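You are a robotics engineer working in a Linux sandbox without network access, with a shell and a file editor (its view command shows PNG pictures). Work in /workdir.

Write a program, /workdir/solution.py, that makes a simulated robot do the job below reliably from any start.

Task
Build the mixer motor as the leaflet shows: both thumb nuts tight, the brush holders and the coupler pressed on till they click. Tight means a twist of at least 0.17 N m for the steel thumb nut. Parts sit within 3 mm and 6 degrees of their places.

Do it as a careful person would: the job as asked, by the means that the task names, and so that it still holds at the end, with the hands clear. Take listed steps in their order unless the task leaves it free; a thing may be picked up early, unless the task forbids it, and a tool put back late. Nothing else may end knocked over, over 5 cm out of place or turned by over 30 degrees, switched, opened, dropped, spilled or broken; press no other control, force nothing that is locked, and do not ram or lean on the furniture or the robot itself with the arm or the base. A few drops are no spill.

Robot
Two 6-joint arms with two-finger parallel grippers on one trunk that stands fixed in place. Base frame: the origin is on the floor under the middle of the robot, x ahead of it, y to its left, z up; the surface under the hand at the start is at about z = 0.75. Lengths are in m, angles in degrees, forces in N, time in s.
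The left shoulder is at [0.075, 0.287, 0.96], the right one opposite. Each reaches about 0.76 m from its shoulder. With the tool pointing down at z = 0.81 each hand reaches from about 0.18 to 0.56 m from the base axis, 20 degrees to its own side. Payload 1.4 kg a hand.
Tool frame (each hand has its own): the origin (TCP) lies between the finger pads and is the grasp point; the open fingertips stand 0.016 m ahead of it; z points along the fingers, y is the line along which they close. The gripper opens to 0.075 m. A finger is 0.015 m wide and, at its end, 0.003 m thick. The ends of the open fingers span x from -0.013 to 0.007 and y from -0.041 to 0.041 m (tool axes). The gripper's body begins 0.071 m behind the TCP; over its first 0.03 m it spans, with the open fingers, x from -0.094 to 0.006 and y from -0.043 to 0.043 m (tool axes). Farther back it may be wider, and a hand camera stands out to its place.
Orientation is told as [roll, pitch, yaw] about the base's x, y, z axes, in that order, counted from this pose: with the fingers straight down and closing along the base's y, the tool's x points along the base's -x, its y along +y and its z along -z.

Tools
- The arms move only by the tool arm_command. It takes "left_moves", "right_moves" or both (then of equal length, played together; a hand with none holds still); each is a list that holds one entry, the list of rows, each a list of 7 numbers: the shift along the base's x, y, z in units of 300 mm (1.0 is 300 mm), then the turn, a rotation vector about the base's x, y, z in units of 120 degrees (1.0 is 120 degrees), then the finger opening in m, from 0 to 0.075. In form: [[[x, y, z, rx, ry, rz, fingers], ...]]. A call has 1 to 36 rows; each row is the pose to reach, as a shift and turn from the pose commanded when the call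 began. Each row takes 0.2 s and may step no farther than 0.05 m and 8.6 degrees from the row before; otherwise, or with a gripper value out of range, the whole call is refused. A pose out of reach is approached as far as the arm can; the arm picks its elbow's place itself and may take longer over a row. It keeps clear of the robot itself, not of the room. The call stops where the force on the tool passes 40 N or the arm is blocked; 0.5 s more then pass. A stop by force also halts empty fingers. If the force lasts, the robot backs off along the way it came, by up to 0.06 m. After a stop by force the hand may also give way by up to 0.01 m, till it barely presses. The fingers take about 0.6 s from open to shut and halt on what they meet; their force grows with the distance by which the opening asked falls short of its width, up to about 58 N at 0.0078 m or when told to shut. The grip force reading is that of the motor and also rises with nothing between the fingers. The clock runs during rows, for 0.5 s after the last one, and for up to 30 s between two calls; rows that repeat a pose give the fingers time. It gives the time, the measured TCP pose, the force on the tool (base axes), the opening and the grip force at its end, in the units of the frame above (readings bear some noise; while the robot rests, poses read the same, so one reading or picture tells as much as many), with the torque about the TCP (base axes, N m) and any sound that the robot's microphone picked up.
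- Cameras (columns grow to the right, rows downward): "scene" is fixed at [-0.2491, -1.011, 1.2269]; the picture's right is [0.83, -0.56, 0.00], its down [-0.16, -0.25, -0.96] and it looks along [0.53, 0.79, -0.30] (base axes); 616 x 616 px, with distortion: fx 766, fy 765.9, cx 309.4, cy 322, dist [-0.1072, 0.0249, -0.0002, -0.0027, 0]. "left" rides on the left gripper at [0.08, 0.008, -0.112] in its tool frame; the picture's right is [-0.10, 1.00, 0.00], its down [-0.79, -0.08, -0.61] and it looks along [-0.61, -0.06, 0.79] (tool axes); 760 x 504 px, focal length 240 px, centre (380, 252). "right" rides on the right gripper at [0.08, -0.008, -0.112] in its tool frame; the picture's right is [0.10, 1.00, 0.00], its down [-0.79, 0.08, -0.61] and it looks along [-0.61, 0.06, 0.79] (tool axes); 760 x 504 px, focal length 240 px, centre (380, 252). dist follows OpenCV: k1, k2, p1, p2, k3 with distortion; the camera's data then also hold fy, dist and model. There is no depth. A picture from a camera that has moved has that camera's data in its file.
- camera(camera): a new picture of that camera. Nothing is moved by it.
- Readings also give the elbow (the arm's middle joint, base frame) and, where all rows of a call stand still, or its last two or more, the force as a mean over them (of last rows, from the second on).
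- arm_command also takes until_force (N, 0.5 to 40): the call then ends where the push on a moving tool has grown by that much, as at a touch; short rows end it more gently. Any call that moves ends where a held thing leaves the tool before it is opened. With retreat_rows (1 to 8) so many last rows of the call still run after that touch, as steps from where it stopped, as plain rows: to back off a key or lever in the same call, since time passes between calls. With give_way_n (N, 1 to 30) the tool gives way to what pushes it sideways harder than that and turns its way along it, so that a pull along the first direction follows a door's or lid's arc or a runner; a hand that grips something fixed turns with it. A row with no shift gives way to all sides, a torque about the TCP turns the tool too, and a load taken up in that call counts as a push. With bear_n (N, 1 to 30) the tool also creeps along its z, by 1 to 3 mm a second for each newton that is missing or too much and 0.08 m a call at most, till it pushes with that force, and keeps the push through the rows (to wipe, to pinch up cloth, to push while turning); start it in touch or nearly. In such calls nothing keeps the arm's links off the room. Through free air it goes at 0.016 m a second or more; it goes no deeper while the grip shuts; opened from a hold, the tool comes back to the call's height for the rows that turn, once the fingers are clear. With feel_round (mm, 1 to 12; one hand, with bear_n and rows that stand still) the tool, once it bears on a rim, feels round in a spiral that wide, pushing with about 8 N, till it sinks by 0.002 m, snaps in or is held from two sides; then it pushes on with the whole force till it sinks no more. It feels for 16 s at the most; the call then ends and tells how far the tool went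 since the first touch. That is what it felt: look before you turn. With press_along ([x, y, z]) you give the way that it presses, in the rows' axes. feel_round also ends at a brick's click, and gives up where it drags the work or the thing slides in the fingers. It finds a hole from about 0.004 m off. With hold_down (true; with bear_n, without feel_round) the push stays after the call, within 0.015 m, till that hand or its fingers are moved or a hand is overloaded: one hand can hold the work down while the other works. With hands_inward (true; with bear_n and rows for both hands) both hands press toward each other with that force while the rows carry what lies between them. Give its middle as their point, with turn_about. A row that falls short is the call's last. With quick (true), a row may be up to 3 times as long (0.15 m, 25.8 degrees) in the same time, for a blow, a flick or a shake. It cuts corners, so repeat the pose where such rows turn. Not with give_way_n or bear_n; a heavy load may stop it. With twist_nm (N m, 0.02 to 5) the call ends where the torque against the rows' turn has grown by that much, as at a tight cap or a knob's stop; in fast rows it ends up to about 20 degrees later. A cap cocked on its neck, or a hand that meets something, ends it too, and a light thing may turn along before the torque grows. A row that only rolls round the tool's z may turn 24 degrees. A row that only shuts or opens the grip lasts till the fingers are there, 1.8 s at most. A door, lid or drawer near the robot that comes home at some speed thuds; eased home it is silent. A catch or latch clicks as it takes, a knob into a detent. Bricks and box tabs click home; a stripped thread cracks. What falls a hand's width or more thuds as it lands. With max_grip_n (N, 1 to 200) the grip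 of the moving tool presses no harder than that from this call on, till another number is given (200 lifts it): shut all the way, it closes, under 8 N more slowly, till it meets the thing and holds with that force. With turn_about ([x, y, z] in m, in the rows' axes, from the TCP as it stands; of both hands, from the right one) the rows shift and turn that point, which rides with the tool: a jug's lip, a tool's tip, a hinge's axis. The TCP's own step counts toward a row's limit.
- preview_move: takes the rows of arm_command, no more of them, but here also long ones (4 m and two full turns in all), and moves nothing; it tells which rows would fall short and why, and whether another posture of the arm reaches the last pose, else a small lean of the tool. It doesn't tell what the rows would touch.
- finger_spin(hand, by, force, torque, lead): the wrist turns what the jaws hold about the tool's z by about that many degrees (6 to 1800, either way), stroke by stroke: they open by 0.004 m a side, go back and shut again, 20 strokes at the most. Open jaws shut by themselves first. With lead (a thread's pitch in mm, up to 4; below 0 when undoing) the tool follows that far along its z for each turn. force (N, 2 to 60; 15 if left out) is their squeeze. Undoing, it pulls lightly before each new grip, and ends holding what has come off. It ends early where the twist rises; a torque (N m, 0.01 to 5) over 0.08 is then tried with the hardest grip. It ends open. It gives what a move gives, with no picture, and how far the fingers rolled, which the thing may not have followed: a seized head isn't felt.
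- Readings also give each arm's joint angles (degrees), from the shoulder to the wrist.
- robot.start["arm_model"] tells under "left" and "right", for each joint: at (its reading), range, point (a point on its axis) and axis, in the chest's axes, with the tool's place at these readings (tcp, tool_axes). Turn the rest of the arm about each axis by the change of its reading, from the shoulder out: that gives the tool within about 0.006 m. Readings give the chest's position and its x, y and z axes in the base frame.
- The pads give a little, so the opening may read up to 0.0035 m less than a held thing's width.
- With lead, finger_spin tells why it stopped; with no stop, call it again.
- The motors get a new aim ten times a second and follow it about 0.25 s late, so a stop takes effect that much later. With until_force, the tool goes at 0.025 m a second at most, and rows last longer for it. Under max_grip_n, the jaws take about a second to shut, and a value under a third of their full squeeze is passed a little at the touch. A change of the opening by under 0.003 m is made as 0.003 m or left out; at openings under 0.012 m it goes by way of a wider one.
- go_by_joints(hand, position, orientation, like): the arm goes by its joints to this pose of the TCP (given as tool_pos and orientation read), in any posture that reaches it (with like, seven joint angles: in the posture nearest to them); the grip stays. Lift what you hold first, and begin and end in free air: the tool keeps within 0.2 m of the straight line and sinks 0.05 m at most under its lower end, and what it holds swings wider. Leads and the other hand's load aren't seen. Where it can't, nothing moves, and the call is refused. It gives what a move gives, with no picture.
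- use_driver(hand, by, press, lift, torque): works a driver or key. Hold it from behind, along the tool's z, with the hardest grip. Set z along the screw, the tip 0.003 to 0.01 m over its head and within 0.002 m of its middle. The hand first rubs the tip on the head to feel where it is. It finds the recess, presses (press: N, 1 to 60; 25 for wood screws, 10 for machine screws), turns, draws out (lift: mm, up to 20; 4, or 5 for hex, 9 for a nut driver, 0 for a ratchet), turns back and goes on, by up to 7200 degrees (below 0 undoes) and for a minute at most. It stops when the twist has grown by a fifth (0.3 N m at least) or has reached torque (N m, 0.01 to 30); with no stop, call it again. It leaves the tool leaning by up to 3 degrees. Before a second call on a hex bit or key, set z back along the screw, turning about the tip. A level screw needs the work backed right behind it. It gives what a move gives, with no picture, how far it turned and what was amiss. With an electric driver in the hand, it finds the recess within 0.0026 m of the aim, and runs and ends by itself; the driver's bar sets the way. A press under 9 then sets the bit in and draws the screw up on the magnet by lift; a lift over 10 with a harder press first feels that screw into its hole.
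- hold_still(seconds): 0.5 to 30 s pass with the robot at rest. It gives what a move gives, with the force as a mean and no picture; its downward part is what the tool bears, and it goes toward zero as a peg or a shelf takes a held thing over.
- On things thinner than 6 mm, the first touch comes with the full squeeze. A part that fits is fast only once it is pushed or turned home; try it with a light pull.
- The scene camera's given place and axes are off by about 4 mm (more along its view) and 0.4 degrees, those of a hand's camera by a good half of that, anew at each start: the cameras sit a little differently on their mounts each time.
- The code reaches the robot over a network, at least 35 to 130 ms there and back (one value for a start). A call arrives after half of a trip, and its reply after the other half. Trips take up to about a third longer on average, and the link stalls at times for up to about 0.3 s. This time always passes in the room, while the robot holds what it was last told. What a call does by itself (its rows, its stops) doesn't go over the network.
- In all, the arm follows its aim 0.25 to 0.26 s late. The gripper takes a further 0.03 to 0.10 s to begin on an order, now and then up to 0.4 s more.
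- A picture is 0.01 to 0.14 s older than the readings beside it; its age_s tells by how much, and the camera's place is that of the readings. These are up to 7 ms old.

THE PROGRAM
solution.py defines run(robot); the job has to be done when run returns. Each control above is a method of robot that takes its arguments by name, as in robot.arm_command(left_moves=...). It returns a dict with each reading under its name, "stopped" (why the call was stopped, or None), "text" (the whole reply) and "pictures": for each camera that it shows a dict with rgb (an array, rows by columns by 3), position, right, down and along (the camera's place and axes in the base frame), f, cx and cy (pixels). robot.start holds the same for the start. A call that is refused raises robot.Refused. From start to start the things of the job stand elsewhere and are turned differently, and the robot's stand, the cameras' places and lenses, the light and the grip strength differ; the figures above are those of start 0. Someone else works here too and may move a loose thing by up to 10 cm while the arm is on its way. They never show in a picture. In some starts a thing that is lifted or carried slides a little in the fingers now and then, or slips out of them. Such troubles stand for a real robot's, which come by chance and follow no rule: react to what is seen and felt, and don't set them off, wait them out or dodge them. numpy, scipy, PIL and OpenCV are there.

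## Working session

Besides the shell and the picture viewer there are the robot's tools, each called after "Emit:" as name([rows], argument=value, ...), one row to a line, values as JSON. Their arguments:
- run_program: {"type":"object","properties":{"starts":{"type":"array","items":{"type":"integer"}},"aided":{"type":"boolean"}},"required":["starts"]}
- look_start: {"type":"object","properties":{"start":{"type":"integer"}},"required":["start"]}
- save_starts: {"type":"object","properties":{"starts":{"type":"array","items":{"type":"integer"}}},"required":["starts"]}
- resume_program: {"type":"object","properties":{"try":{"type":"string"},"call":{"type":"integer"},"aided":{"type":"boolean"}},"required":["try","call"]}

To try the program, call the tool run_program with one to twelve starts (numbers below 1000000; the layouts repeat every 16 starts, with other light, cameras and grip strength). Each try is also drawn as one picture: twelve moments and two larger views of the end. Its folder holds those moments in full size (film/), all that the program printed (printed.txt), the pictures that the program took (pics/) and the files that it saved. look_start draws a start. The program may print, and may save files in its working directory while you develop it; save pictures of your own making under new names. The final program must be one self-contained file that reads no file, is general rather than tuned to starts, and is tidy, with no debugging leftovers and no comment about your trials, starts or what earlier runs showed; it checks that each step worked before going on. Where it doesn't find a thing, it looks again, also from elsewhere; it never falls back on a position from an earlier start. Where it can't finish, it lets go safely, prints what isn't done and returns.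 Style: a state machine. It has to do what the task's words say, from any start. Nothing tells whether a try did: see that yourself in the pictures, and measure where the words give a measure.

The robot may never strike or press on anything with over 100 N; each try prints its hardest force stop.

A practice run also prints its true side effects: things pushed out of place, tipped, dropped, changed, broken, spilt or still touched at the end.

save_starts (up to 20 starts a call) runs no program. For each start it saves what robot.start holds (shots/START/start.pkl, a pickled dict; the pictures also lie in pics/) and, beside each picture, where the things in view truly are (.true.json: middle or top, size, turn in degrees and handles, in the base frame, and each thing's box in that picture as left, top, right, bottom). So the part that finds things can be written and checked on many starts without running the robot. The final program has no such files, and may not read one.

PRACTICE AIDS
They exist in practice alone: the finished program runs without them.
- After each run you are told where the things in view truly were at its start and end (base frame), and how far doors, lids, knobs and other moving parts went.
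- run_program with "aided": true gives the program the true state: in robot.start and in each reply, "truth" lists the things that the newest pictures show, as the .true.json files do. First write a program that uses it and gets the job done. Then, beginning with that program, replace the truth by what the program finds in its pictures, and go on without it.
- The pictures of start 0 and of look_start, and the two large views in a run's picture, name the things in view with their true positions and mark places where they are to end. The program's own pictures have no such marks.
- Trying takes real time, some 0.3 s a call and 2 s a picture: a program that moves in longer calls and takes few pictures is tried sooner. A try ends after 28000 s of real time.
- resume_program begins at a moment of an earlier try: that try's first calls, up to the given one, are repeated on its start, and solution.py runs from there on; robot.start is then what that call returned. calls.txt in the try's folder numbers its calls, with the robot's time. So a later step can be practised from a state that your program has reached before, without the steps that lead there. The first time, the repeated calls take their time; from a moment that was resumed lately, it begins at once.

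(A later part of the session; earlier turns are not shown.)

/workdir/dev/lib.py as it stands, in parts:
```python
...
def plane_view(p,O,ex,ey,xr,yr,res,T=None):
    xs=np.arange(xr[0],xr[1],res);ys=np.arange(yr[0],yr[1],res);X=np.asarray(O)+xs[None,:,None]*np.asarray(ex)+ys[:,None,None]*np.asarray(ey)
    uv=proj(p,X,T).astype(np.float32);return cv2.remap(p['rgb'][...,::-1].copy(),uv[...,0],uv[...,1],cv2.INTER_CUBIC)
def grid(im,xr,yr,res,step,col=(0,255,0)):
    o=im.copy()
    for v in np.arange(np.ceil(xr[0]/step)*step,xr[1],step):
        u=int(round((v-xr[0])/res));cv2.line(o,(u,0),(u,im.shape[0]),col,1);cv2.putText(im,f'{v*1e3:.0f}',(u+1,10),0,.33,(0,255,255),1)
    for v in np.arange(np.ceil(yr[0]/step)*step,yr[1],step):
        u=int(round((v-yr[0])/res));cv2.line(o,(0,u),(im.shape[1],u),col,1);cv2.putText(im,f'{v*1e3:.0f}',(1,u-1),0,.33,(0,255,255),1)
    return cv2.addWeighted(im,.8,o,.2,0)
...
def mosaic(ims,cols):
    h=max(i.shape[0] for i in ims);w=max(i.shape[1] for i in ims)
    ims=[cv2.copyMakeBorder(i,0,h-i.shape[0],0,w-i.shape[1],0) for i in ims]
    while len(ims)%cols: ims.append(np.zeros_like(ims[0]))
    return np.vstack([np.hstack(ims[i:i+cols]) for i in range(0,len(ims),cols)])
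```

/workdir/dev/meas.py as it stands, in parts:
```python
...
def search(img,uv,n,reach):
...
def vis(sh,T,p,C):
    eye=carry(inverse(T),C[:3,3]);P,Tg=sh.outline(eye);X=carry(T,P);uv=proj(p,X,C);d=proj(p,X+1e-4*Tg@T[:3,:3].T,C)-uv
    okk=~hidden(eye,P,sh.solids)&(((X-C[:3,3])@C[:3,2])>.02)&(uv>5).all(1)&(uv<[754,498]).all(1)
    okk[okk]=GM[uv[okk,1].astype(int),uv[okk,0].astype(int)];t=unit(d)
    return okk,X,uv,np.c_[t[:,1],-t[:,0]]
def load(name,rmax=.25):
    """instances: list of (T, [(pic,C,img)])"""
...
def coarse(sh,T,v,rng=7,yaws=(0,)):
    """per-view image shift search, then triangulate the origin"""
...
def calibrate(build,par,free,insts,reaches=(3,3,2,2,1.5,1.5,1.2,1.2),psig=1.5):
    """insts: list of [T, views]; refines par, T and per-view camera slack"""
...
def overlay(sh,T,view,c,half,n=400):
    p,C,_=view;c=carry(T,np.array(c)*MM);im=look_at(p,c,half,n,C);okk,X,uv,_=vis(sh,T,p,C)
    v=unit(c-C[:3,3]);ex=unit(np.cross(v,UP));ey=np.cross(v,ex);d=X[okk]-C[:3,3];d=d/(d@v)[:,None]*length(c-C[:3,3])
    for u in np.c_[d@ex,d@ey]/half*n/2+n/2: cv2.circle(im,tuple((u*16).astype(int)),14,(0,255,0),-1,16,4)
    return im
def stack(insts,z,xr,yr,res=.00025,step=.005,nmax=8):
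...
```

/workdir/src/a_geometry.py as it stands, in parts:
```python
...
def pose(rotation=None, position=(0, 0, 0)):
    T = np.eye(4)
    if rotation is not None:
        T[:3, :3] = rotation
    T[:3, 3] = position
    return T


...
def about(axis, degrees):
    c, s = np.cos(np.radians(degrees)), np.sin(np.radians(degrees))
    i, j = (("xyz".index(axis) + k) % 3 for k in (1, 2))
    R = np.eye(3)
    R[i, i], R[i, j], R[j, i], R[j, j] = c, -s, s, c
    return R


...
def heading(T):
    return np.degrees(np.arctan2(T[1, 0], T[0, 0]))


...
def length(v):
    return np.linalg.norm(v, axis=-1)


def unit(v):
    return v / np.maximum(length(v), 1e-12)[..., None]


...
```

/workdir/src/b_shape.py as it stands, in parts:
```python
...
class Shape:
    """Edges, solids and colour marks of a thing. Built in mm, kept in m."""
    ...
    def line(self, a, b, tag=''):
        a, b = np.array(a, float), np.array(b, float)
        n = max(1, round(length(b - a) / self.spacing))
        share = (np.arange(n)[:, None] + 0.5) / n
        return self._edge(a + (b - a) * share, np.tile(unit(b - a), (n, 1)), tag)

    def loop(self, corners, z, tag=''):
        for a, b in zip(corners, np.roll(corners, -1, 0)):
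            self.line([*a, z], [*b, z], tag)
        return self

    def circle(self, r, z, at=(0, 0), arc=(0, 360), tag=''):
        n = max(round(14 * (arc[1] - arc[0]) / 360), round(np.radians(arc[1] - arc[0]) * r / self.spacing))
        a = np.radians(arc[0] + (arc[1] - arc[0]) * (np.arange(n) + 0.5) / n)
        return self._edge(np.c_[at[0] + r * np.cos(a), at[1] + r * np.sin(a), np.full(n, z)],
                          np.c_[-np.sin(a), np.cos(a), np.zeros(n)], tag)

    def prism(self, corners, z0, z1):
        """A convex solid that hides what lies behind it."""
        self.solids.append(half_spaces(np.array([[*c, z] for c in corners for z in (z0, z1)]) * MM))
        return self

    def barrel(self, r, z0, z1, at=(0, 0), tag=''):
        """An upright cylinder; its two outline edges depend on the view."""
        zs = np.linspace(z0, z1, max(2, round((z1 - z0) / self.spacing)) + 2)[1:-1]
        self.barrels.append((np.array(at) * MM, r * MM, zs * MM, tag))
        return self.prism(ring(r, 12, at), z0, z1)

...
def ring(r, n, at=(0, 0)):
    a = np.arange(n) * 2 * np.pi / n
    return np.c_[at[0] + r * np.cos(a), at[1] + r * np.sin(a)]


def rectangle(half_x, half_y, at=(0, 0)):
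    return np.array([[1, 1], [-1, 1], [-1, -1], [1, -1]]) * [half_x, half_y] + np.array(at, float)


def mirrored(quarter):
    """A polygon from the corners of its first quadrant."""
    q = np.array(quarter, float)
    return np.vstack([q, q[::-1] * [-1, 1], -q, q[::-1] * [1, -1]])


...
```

View /tmp/t.png

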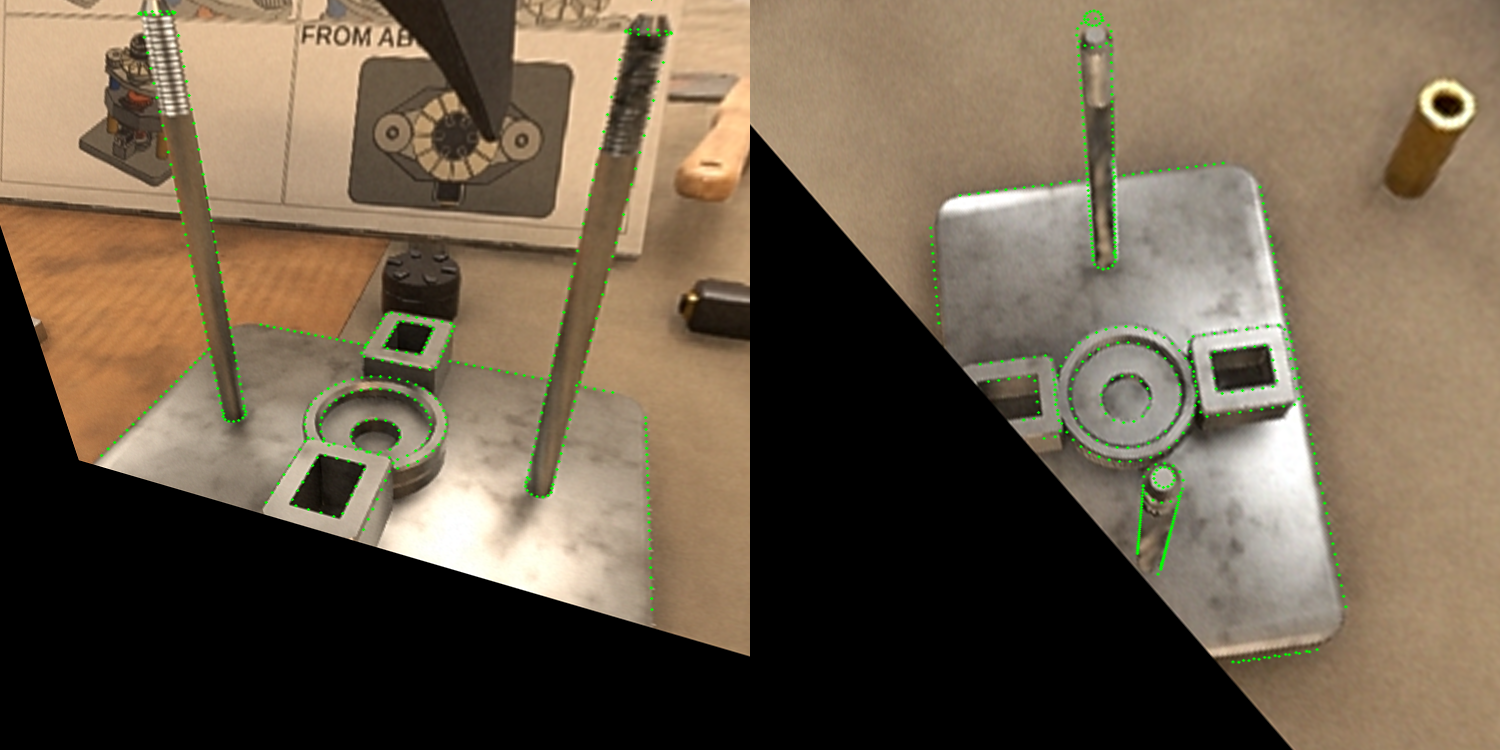

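```bash
cd /workdir; cat > /tmp/a.py <<'E'
exec(open('/workdir/dev/meas.py').read())
def rnd(r,z0,z1,c=.8):
    s=Shape(2);return s.circle(r,z1-c).circle(r,z0+c).barrel(r,z0+c,z1-c)
def stator():
    s=Shape(2.5);o=mirrored([(48,8),(12,28)]);s.loop(o,27.5).prism(o,5.5,27.5).circle(19,27.5).circle(3.5,27.5,(40,0)).circle(3.5,27.5,(-40,0));return s
def bridge():
    s=Shape(2.5);o=mirrored([(50,8),(10,19)]);s.loop(o,6).prism(o,0,6).circle(17,12.5).circle(3.5,6,(40,0)).circle(3.5,6,(-40,0));return s
def arm():
    s=Shape(2.5);s.barrel(4,80,119).barrel(17,36,58).circle(17,58).circle(17,36);return s
def fan():
    s=Shape(2.5);s.circle(9,17.5).circle(4.3,17);s.circle(27,5);return s
out={}
for n,sh in(('stator',stator()),('bearing bridge',bridge()),('armature',arm()),('cooling fan',fan())):
    insts=[]
    for t,v in load(n,.3):
        T=pose(about('z',t['yaw']),[*t['centre'][:2],.75]);insts.append([coarse(sh,T,v),v]);print(n,len(v),(insts[-1][0]-T)[:3,3]*1e3)
    calibrate(lambda p:sh,{},[],insts);out[n]=insts
pickle.dump(out,open('/tmp/p.pkl','wb'))
a=[stack(out['stator'],z,(-.052,.052),(-.032,.032),.00027) for z in(24,26,28,32)]+[stack(out['bearing bridge'],z,(-.052,.052),(-.032,.032),.00027) for z in(4,6,8,12)]
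a+=[stack(out['cooling fan'],z,(-.03,.03),(-.03,.03),.00025) for z in(4,7,15,18)]
r=mosaic(a,4);b=[]
for I in out['armature']:
    for p,C,_ in I[1]:
        T=I[0];v=T[:3,3]+[0,0,.05]-C[:3,3]
        if -v[2]/length(v)<.75: b.append((abs(v[2]/length(v)),grid(plane_view(p,T[:3,3],unit(np.cross(v,UP)),-UP,(-.024,.024),(-.128,.006),.00025,C),(-.024,.024),(-.128,.006),.00025,.01)))
for s in(2,4,14,3):
    p=pickle.load(open(f'shots/{s}/start.pkl','rb'))['pictures']['scene'];import json;t=[t for t in json.load(open(f'shots/{s}/pics/000_scene.true.json'))['things'] if t['name']=='armature'][0];c=np.array([*t['centre'][:2],.75]);v=c-p['position']
    b.append((0,grid(plane_view(p,c,unit(np.cross(v,UP)),-UP,(-.03,.03),(-.128,.006),.00025),(-.03,.03),(-.128,.006),.00025,.01)))
cv2.imwrite('/tmp/t.png',mosaic([r,mosaic([x[1] for x in sorted(b,key=lambda x:x[0])[:6]],6)],1))
E
python3 /tmp/a.py
```

```text
stator 10 [1. 3. 0.]
stator 10 [ 1. -3. -2.]
stator 10 [2. 0. 0.]
 | mad px 0.65
bearing bridge 10 [0. 1. 3.]
bearing bridge 10 [ 1. -2.  1.]
bearing bridge 9 [ 0. -1.  4.]
 | mad px 0.56
armature 10 [-1.  0. -2.]
armature 10 [ 1. -1. -4.]
armature 7 [-2. -2.  0.]
 | mad px 0.43
cooling fan 10 [2. 3. 4.]
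cooling fan 10 [ 2.  0. -3.]
cooling fan 10 [4. 1. 2.]
 | mad px 0.66
```

View /tmp/t.png

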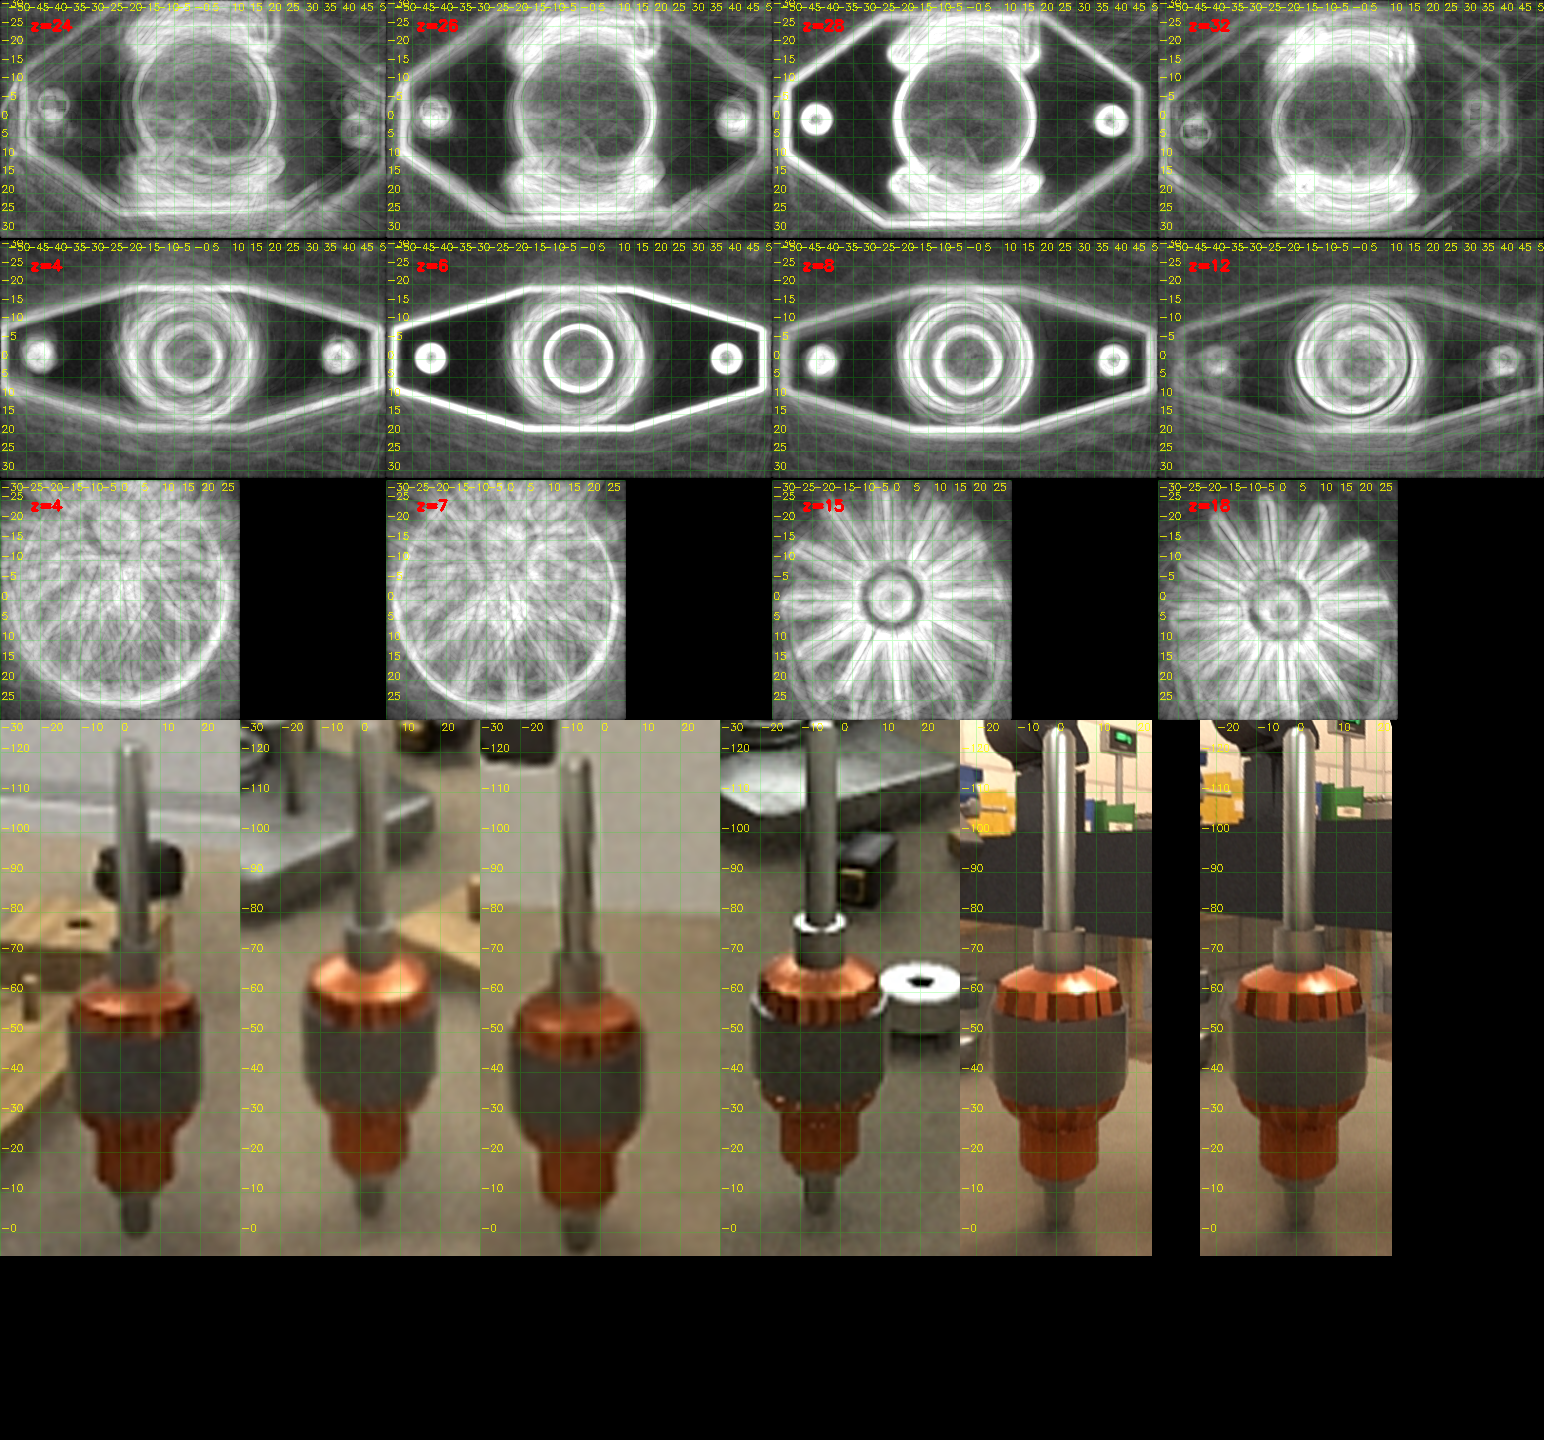

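```bash
cd /workdir
cat > /tmp/a.py <<'E'
exec(open('/workdir/dev/meas.py').read())
def stator(p):
    s=Shape(2.5);o=mirrored([(48,p['a']),(p['b'],28)]);s.loop(o,p['z1']).loop(o,p['z0']).prism(o,p['z0'],p['z1']).circle(p['r'],p['z1']).circle(p['h'],p['z1'],(40,0)).circle(p['h'],p['z1'],(-40,0))
    for a in(45,75,105,225,255,285):
        d=np.radians([a,a+30]);s.prism(np.r_[np.c_[np.cos(d),np.sin(d)]*20.5,np.c_[np.cos(d),np.sin(d)]*27],27,32)
    return s
def bridge(p):
    s=Shape(2.5);o=mirrored([(50,p['a']),(p['b'],19)]);s.loop(o,6).loop(o,p['z0']).prism(o,0,6).circle(p['ro'],p['zo']).circle(p['ri'],p['zi']).circle(p['h'],6,(40,0)).circle(p['h'],6,(-40,0)).circle(p['rc'],6)
    for a in range(12): s.prism(np.r_[ring(17,12)[[a,a-1]],ring(13.5,12)[[a,a-1]]],6,11.5)
    return s
def arm(p):
    s=Shape(2);s.barrel(p['rs'],74,118).barrel(p['r'],p['z0'],p['z1']).circle(p['r'],p['z1']).circle(p['r'],p['z0']).barrel(6.5,65,p['zc']).circle(p['rc'],p['zc']).circle(p['rt'],123).barrel(10,12,27).circle(10,p['zk']).barrel(4,3,10).prism(ring(16,12),55,61).prism(ring(11,12),61,64).circle(p['rw'],p['zw']);return s
def fan(p):
    s=Shape(2);s.circle(p['rh'],p['zh']).circle(p['ri'],p['zi']).circle(27,p['zd']).circle(27,p['zb']).prism(ring(27,16),p['zb'],p['zd'])
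    for a in np.radians(np.arange(0,360,30)+p['ph']):
        u=np.array([np.cos(a),np.sin(a),0]);v=np.array([-u[1],u[0],0])
        for k in(1,-1): s.line(u*10+v*k*p['t']+[0,0,p['zt']],u*26+v*k*p['t']+[0,0,p['zt']])
    return s
def nut(p): return Shape(1.5).circle(p['r'],p['z1']).circle(p['r'],p['z0']).barrel(p['r'],p['z0'],p['z1']).circle(p['h'],p['zh'])
def bear(p): return Shape(1.5).circle(p['r'],p['z1']).circle(p['r'],p['z0']).barrel(p['r'],p['z0'],p['z1']).circle(p['h'],p['zh']).circle(p['ra'],10).circle(p['rb'],10)
def hold(p):
    s=Shape(1.5)
    for hx,hy,z0,z1 in((p['hx'],p['hy'],p['zp'],23),(p['px'],p['py'],p['z0'],p['zp'])):
        c=p['c']
        for k in(1,-1):
            for x,z in((hx,z0+c),(hx,z1-c)) if z1==23 else ((hx,z0+c),):
                s.line([k*(x-c/2),-hy+c,z-c/2*np.sign(z0+z1-2*z)],[k*(x-c/2),hy-c,z-c/2*np.sign(z0+z1-2*z)]).line([-x+c,k*(hy-c/2),z-c/2*np.sign(z0+z1-2*z)],[x-c,k*(hy-c/2),z-c/2*np.sign(z0+z1-2*z)])
            for j in(1,-1): s.line([j*(hx-c/2),k*(hy-c/2),z0+c],[j*(hx-c/2),k*(hy-c/2),z1-c])
        s.prism(rectangle(hx-c/2,hy-c/2),z0+c/2,z1-c/2)
    for k in(1,-1):
        y=k*p['by'];q=[[p['bx'],y,p['bz']-p['bh']],[p['bx'],y,p['bz']+p['bh']],[-p['bx'],y,p['bz']+p['bh']],[-p['bx'],y,p['bz']-p['bh']]]
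        for a in range(4): s.line(q[a],q[a-1])
    return s
jobs=[('stator',stator,dict(a=9,b=22,z1=27.5,z0=5.5,r=19,h=3.3),['z1']),('bearing bridge',bridge,dict(a=8,b=14,z0=0,ro=17,zo=12,ri=13.3,zi=11,h=3.3,rc=9),[]),
('armature',arm,dict(rs=4,r=17.3,z0=33,z1=55,zc=72.5,rc=6.5,rt=2.3,zk=12,rw=15.5,zw=61),[]),('cooling fan',fan,dict(rh=8,zh=17.5,ri=4.3,zi=17,zd=8,zb=6,ph=0,t=.7,zt=18),['zt']),
('steel thumb nut',nut,dict(r=12.2,z1=13.2,z0=4.5,h=3.1,zh=13.5),['z1']),('ball bearing',bear,dict(r=13,z1=9.2,z0=.8,h=4.2,zh=9,ra=10.7,rb=6.8),[]),
('long brass pillar',nut,dict(r=7,z1=37.2,z0=.8,h=3.4,zh=37),['z1']),('short blue pillar',nut,dict(r=7,z1=19.2,z0=.8,h=3.4,zh=19),['z1']),
('black coupler',lambda p:Shape(1.5).circle(p['r'],p['z1']).circle(p['r'],p['z0']).barrel(p['r'],p['z0'],p['z1']),dict(r=15,z1=15,z0=.8),['z0']),
('brush holder',hold,dict(hx=8,hy=13,zp=9,px=5,py=7,z0=0,c=1,by=14,bx=4.5,bz=16,bh=4.5),['c'])]
ims=[]
for n,b,par,fix in jobs:
    insts=[];sh=b(par)
    for t,v in load(n,.2 if n not in('stator','armature') else .3):
        T=pose(about('z',t['yaw']),[*t['centre'][:2],.75])
        if n=='brush holder':
            c=[]
            for k in(0,180):
                R=about('z',t['yaw']+k)@about('y',-90);Tk=coarse(sh,pose(R,t['centre']-R@[0,0,.0115]),v,4);sc=0
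                for p,C,img in v:
                    okk,X,uv,nn=vis(sh,Tk,p,C)
                    if okk.sum()>5: sc+=search(img,uv[okk],nn[okk],1.5)[1].mean()
                c.append((sc,k,Tk))
            print([x[:2] for x in c]);insts.append([max(c,key=lambda x:x[0])[2],v])
        else: insts.append([coarse(sh,T,v,6,yaws=(0,) if n!='cooling fan' else (0,7.5,15,22.5)),v]);n=='cooling fan' and print(heading(insts[-1][0])-t['yaw'])
    print(n,len(insts),end=': ');calibrate(b,par,[k for k in par if k not in fix],insts,reaches=(3,3,2,2,2,1.5,1.5,1.5,1.2,1.2))
    h={'stator':.06,'bearing bridge':.055,'armature':.07,'cooling fan':.033}.get(n,.022);z={'armature':60,'long brass pillar':19,'stator':15}.get(n,9)
    for I in insts[:2]: ims.append(overlay(b(par),I[0],I[1][2 if h<.04 else 5],[0,0,z],h,300))
cv2.imwrite('/tmp/t.png',mosaic(ims,5))
E
python3 /tmp/a.py
```

```text
stator 3: a=9.00(0.07) b=21.43(0.11) z0=4.45(0.11) r=18.35(0.04) h=2.93(0.05) | mad px 0.35
bearing bridge 2: a=8.03(0.06) b=13.87(0.18) z0=-1.11(0.06) ro=16.86(0.04) zo=11.30(0.06) ri=13.25(0.05) zi=9.92(0.07) h=3.14(0.05) rc=8.76(0.04) | mad px 0.32
armature 3: rs=3.95(0.01) r=17.02(0.03) z0=34.18(0.15) z1=54.14(0.10) zc=73.10(0.09) rc=6.50(0.03) rt=2.59(0.04) zk=15.61(0.15) rw=15.43(0.05) zw=60.87(0.10) | mad px 0.36
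0.0
0.0
cooling fan 2: rh=8.48(0.04) zh=18.15(0.05) ri=4.20(0.05) zi=17.16(0.07) zd=7.96(0.06) zb=7.94(0.06) ph=0.00(1.47) t=0.82(0.01) | mad px 0.29
steel thumb nut 5: r=12.52(0.02) z0=4.47(0.06) h=2.93(0.04) zh=13.42(0.07) | mad px 0.36
ball bearing 4: r=12.89(0.02) z1=9.25(0.04) z0=0.32(0.05) h=4.10(0.04) zh=8.91(0.05) ra=10.34(0.02) rb=6.90(0.02) | mad px 0.23
long brass pillar 4: r=6.87(0.01) z0=0.45(0.09) h=3.34(0.03) zh=36.91(0.05) | mad px 0.26
short blue pillar 4: r=6.85(0.01) z0=0.33(0.06) h=3.29(0.03) zh=18.91(0.05) | mad px 0.28
black coupler 2: r=14.72(0.03) z1=15.05(0.09) | mad px 0.29
[(np.float32(8.393112), 0), (np.float32(5.8900094), 180)]
[(np.float32(4.6132636), 0), (np.float32(3.2424278), 180)]
[(np.float32(8.592691), 0), (np.float32(5.336909), 180)]
[(np.float32(8.645614), 0), (np.float32(6.055661), 180)]
brush holder 4: hx=7.77(0.04) hy=12.30(0.03) zp=8.90(0.05) px=4.52(0.06) py=7.06(0.05) z0=-0.49(0.06) by=14.00(0.04) bx=4.38(0.08) bz=15.88(0.06) bh=4.11(0.05) | mad px 0.39
```

View /tmp/t.png

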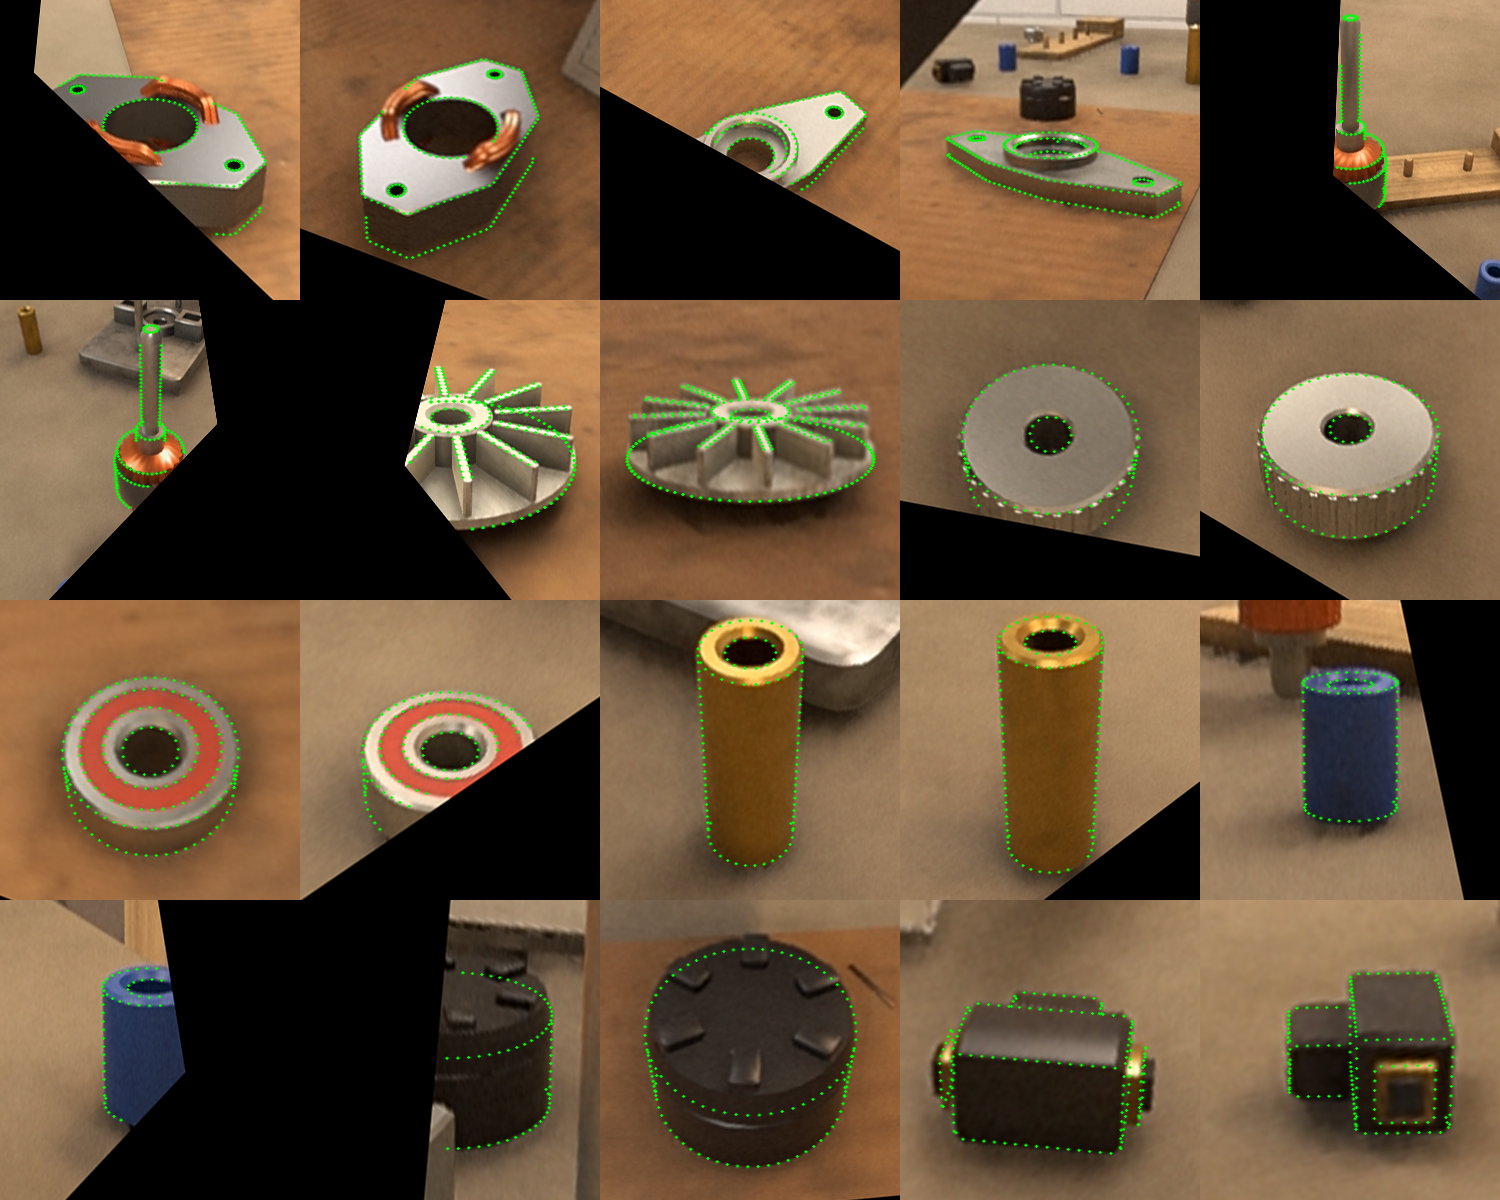

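```bash
cd /workdir; ls; ls dev src runs; cat dev/lib.py
```

```text
dev
pics
runs
shots
solution.py
src
start0
dev:
__pycache__
leaflet.png
lib.py
meas.py
sfm.py
tile.py

runs:
002_start0
003_start2
004_start0
004_start2
005_start5
006_start0
006_start15

src:
a_geometry.py
b_shape.py
import numpy as np, pickle, time, cv2, os
from scipy.spatial.transform import Rotation as Rot
D=np.diag([-1.,1,-1])
def rpy2R(rpy): return Rot.from_euler('xyz',rpy,degrees=True).as_matrix()@D
def R2rpy(R): return Rot.from_matrix(R@D).as_euler('xyz',degrees=True)
def T_(R,p):
    T=np.eye(4);T[:3,:3]=R;T[:3,3]=p;return T
def rv(v): return Rot.from_rotvec(v).as_matrix()
def Rz(d): return rv([0,0,np.radians(d)])
def Ry(d): return rv([0,np.radians(d),0])
def Rx(d): return rv([np.radians(d),0,0])
def tool(yaw,tilt=0,az=None):
    az=yaw if az is None else az
    return Rz(az)@Ry(-tilt)@Rz(yaw-az)@D
def camT(p): return T_(np.array([p['right'],p['down'],p['along']]).T,p['position'])
class Dev:
    def __init__(s,robot):
        s.r=robot; s.last=dict(robot.start); s.log=[]; s.n=0
        s.cmd={h:s.pose(h) for h in('left','right')}; s.w={h:s.last[h+'_width'] for h in s.cmd}
    def pose(s,h): return T_(rpy2R(s.last[h+'_orientation']),s.last[h+'_tool_pos'])
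    def upd(s,r):
        s.last.update({k:v for k,v in r.items() if k!='pictures'}); return r
    def go(s,h,p=None,R=None,w=None,step=.03,rstep=7,hold=0,quiet=False,**k):
        C=s.cmd[h]; p=C[:3,3] if p is None else np.array(p,float); R=C[:3,:3] if R is None else R
        if w is not None: s.w[h]=w
        dp=p-C[:3,3]; v=Rot.from_matrix(R@C[:3,:3].T).as_rotvec(degrees=True)
        n=min(36-hold,int(max(np.linalg.norm(dp)/step,np.linalg.norm(v)/rstep))+1)
        rows=[[*(dp*i/n/.3),*(v*i/n/120),s.w[h]] for i in list(range(1,n+1))+[n]*hold]
        r=s.upd(s.r.arm_command(**{h+'_moves':[[list(map(float,x)) for x in rows]]},**k))
        s.cmd[h]=T_(R,p); P=s.pose(h)
        e=(P[:3,3]-p)*1e3
        if r['stopped'] or np.linalg.norm(e)>12: s.cmd[h]=P
        if not quiet: print('GO',h,np.round(p,4),'err',e.round(1),r[h+'_orientation'],'F',r[h+'_wrist_force'],'w',r[h+'_width'],r[h+'_finger_force'],r['stopped'],r['t'],[l for l in r['text'].split('\n') if not l.startswith(('left_','right_','chest','t:')) and 'joints allow' not in l])
        return r
    def pic(s,c,tag=''):
        r=s.r.camera(camera=c); p=r['pictures'][c]; s.n+=1
        s.log.append(dict(cam=c,tag=tag,pic={k:v for k,v in p.items()},truth=r.get('truth'),read={k:v for k,v in s.last.items() if k not in('truth','pictures','text')},cmd={h:v.copy() for h,v in s.cmd.items()}))
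        return r
    def save(s,f='log.pkl'): pickle.dump(s.log,open(f,'wb'))
def fk(m,q,base=np.array([0,0,.96])):
    """returns T, axes(6,3), points(6,3); q in degrees (7)"""
    R=np.eye(3);t=base.astype(float).copy();A=[];P=[]
    for k in(0,1,3,4,5,6):
        a=np.array(m['axis'][k]);a=a/np.linalg.norm(a);p=np.array(m['point'][k])
        A.append(R@a);P.append(R@p+t);Q=rv(a*np.radians(q[k]-m['at'][k]));t=t+R@(p-Q@p);R=R@Q
    return T_(R@np.array(m['tool_axes']).T,R@m['tcp']+t),np.array(A),np.array(P)
def ik(h,T):
    s=1 if h=='left' else -1;R=T[:3,:3];W=T[:3,3]-.1664*R[:,2]-.044*R[:,0]-[.06,s*.3,.96]
    az=np.arctan2(W[1],W[0]);Q=Rz(-np.degrees(az))@R;z=Q[:,2]
    pit=np.arctan2(z[0],-z[2]);q6=np.arcsin(z[1])
    r=np.hypot(W[0],W[1])-.02-.0739*np.sin(pit);hh=W[2]+.0739*np.cos(pit);d=np.hypot(r,hh)
    if d>.264+.2523-.002: return None
    a1=np.arctan2(hh,r)+np.arccos((d*d+.264**2-.2523**2)/(2*d*.264));a2=np.arctan2(hh-.264*np.sin(a1),r-.264*np.cos(a1))
    ax=np.array([np.cos(pit),0,np.sin(pit)]);q7=np.arctan2(np.cross(ax,-Q[:,0])@-z,ax@-Q[:,0])
    a1,a2,pit,q6,q7,az=np.degrees([a1,a2,pit,q6,q7,az])
    return np.array([-s*az,90-a1,0,a1-a2+13.76,76.24+a2-pit,90+s*q6,s*q7])
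def ok(h,T,m=3):
    q=ik(h,T)
    return q is not None and abs(q[4])<88-m and abs(q[6])<118-m and 2+m<q[3]<175-m and 2+m<q[5]<178-m and q[1]>-45
def proj(p,X,T=None):
    T=camT(p) if T is None else T;P=(np.asarray(X)-T[:3,3])@T[:3,:3];x=P[...,0]/P[...,2];y=P[...,1]/P[...,2]
    if 'dist' in p:
        k1,k2,p1,p2,k3=p['dist'];r=x*x+y*y;g=1+k1*r+k2*r*r+k3*r**3;x,y=x*g+2*p1*x*y+p2*(r+2*x*x),y*g+p1*(r+2*y*y)+2*p2*x*y
    return np.stack([p['f']*x+p['cx']-.5,p.get('fy',p['f'])*y+p['cy']-.5],-1)
def plane_view(p,O,ex,ey,xr,yr,res,T=None):
    xs=np.arange(xr[0],xr[1],res);ys=np.arange(yr[0],yr[1],res);X=np.asarray(O)+xs[None,:,None]*np.asarray(ex)+ys[:,None,None]*np.asarray(ey)
    uv=proj(p,X,T).astype(np.float32);return cv2.remap(p['rgb'][...,::-1].copy(),uv[...,0],uv[...,1],cv2.INTER_CUBIC)
def grid(im,xr,yr,res,step,col=(0,255,0)):
    o=im.copy()
    for v in np.arange(np.ceil(xr[0]/step)*step,xr[1],step):
        u=int(round((v-xr[0])/res));cv2.line(o,(u,0),(u,im.shape[0]),col,1);cv2.putText(im,f'{v*1e3:.0f}',(u+1,10),0,.33,(0,255,255),1)
    for v in np.arange(np.ceil(yr[0]/step)*step,yr[1],step):
        u=int(round((v-yr[0])/res));cv2.line(o,(0,u),(im.shape[1],u),col,1);cv2.putText(im,f'{v*1e3:.0f}',(1,u-1),0,.33,(0,255,255),1)
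    return cv2.addWeighted(im,.8,o,.2,0)
from scipy.spatial import ConvexHull
def _hull(pts): return np.unique(ConvexHull(np.array(pts)*1e-3).equations.round(6),axis=0)
def _fing(prof): return _hull([(x,y,z) for x,z in prof for y in(0,np.interp(-z,[-16,0,55],[3,6,20.5]))])
def _box(x0,x1,y,z0,z1): return _hull([(x,v,z) for x in(x0,x1) for v in(-y,y) for z in(z0,z1)])
FING=[_fing([(6.5,16),(-5,16),(-38,-20),(-38,-68),(6.5,-68),(6.5,-55)]),_fing([(-36,-18),(-96,-51),(-96,-68),(-36,-68),(-36,-55)])]
BODY=[_box(-94,6,47,-101,-68),_box(-75,-13,31,-260,-100),_box(-15,105,22,-140,-106)]
def gdist(P,w):
    Q=P.copy();Q[...,1]=abs(Q[...,1]);d=np.min([(Q@h[:,:3].T+h[:,3]).max(-1) for h in BODY],0);Q[...,1]-=w/2
    return np.minimum(d,np.min([(Q@h[:,:3].T+h[:,3]).max(-1) for h in FING],0))
GV=np.array([(x,y,z) for x,z,yy in[(6.5,16,41),(-5,16,41),(-96,-51,58),(105,-106,22),(105,-140,22)] for y in(-yy,yy)])*1e-3
def truth_cloud(tr):
    P=[]
    for t in tr:
        c=np.array(t['centre']);s=np.array(t['size']);R=Rz(t['yaw']);z0,z1=t['foot_top_z']
        if t['name']=='motor frame':
            P+=[c*[1,1,0]+R@[x,y,0]+[0,0,z0+.028] for x in np.linspace(-.065,.065,12) for y in np.linspace(-.045,.045,9)]
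            P+=[c*[1,1,0]+R@[x,0,0]+[0,0,z] for x in(-.04,.04) for z in np.linspace(z0,z1,20)]
        else:
            if t['tilt']: s=np.array([.031,.031,0])
            P+=[c*[1,1,0]+R@[x,y,0]+[0,0,z] for x in np.linspace(-s[0]/2,s[0]/2,5) for y in np.linspace(-s[1]/2,s[1]/2,4) for z in np.arange(z1,z0,-.02)]
    return np.array(P)
def clear(T,P,w=.075):
    G=GV@T[:3,:3].T+T[:3,3]
    return min(gdist((P-T[:3,3])@T[:3,:3],w).min(),G[:,2].min()-.75,np.maximum(.16-.3-0,np.maximum(G[:,0]-.17,G[:,2]-.9)).min())
def camtool(h):
    s=1 if h=='left' else -1;z=np.array([-.08,-.008*s,.104]);z/=np.linalg.norm(z);x=np.array([-.1*s,1,0]);x/=np.linalg.norm(x);return T_(np.array([x,np.cross(z,x),z]).T,[.08,.008*s,-.112])
def look_at(p,c,half,n,T=None):
    T=camT(p) if T is None else T;v=np.asarray(c)-T[:3,3];v/=np.linalg.norm(v);ex=np.cross(v,[0,0,1]);ex/=np.linalg.norm(ex)
    return plane_view(p,c,ex,np.cross(v,ex),(-half,half-1e-9),(-half,half-1e-9),2*half/n,T)
def mosaic(ims,cols):
    h=max(i.shape[0] for i in ims);w=max(i.shape[1] for i in ims)
    ims=[cv2.copyMakeBorder(i,0,h-i.shape[0],0,w-i.shape[1],0) for i in ims]
    while len(ims)%cols: ims.append(np.zeros_like(ims[0]))
    return np.vstack([np.hstack(ims[i:i+cols]) for i in range(0,len(ims),cols)])
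```

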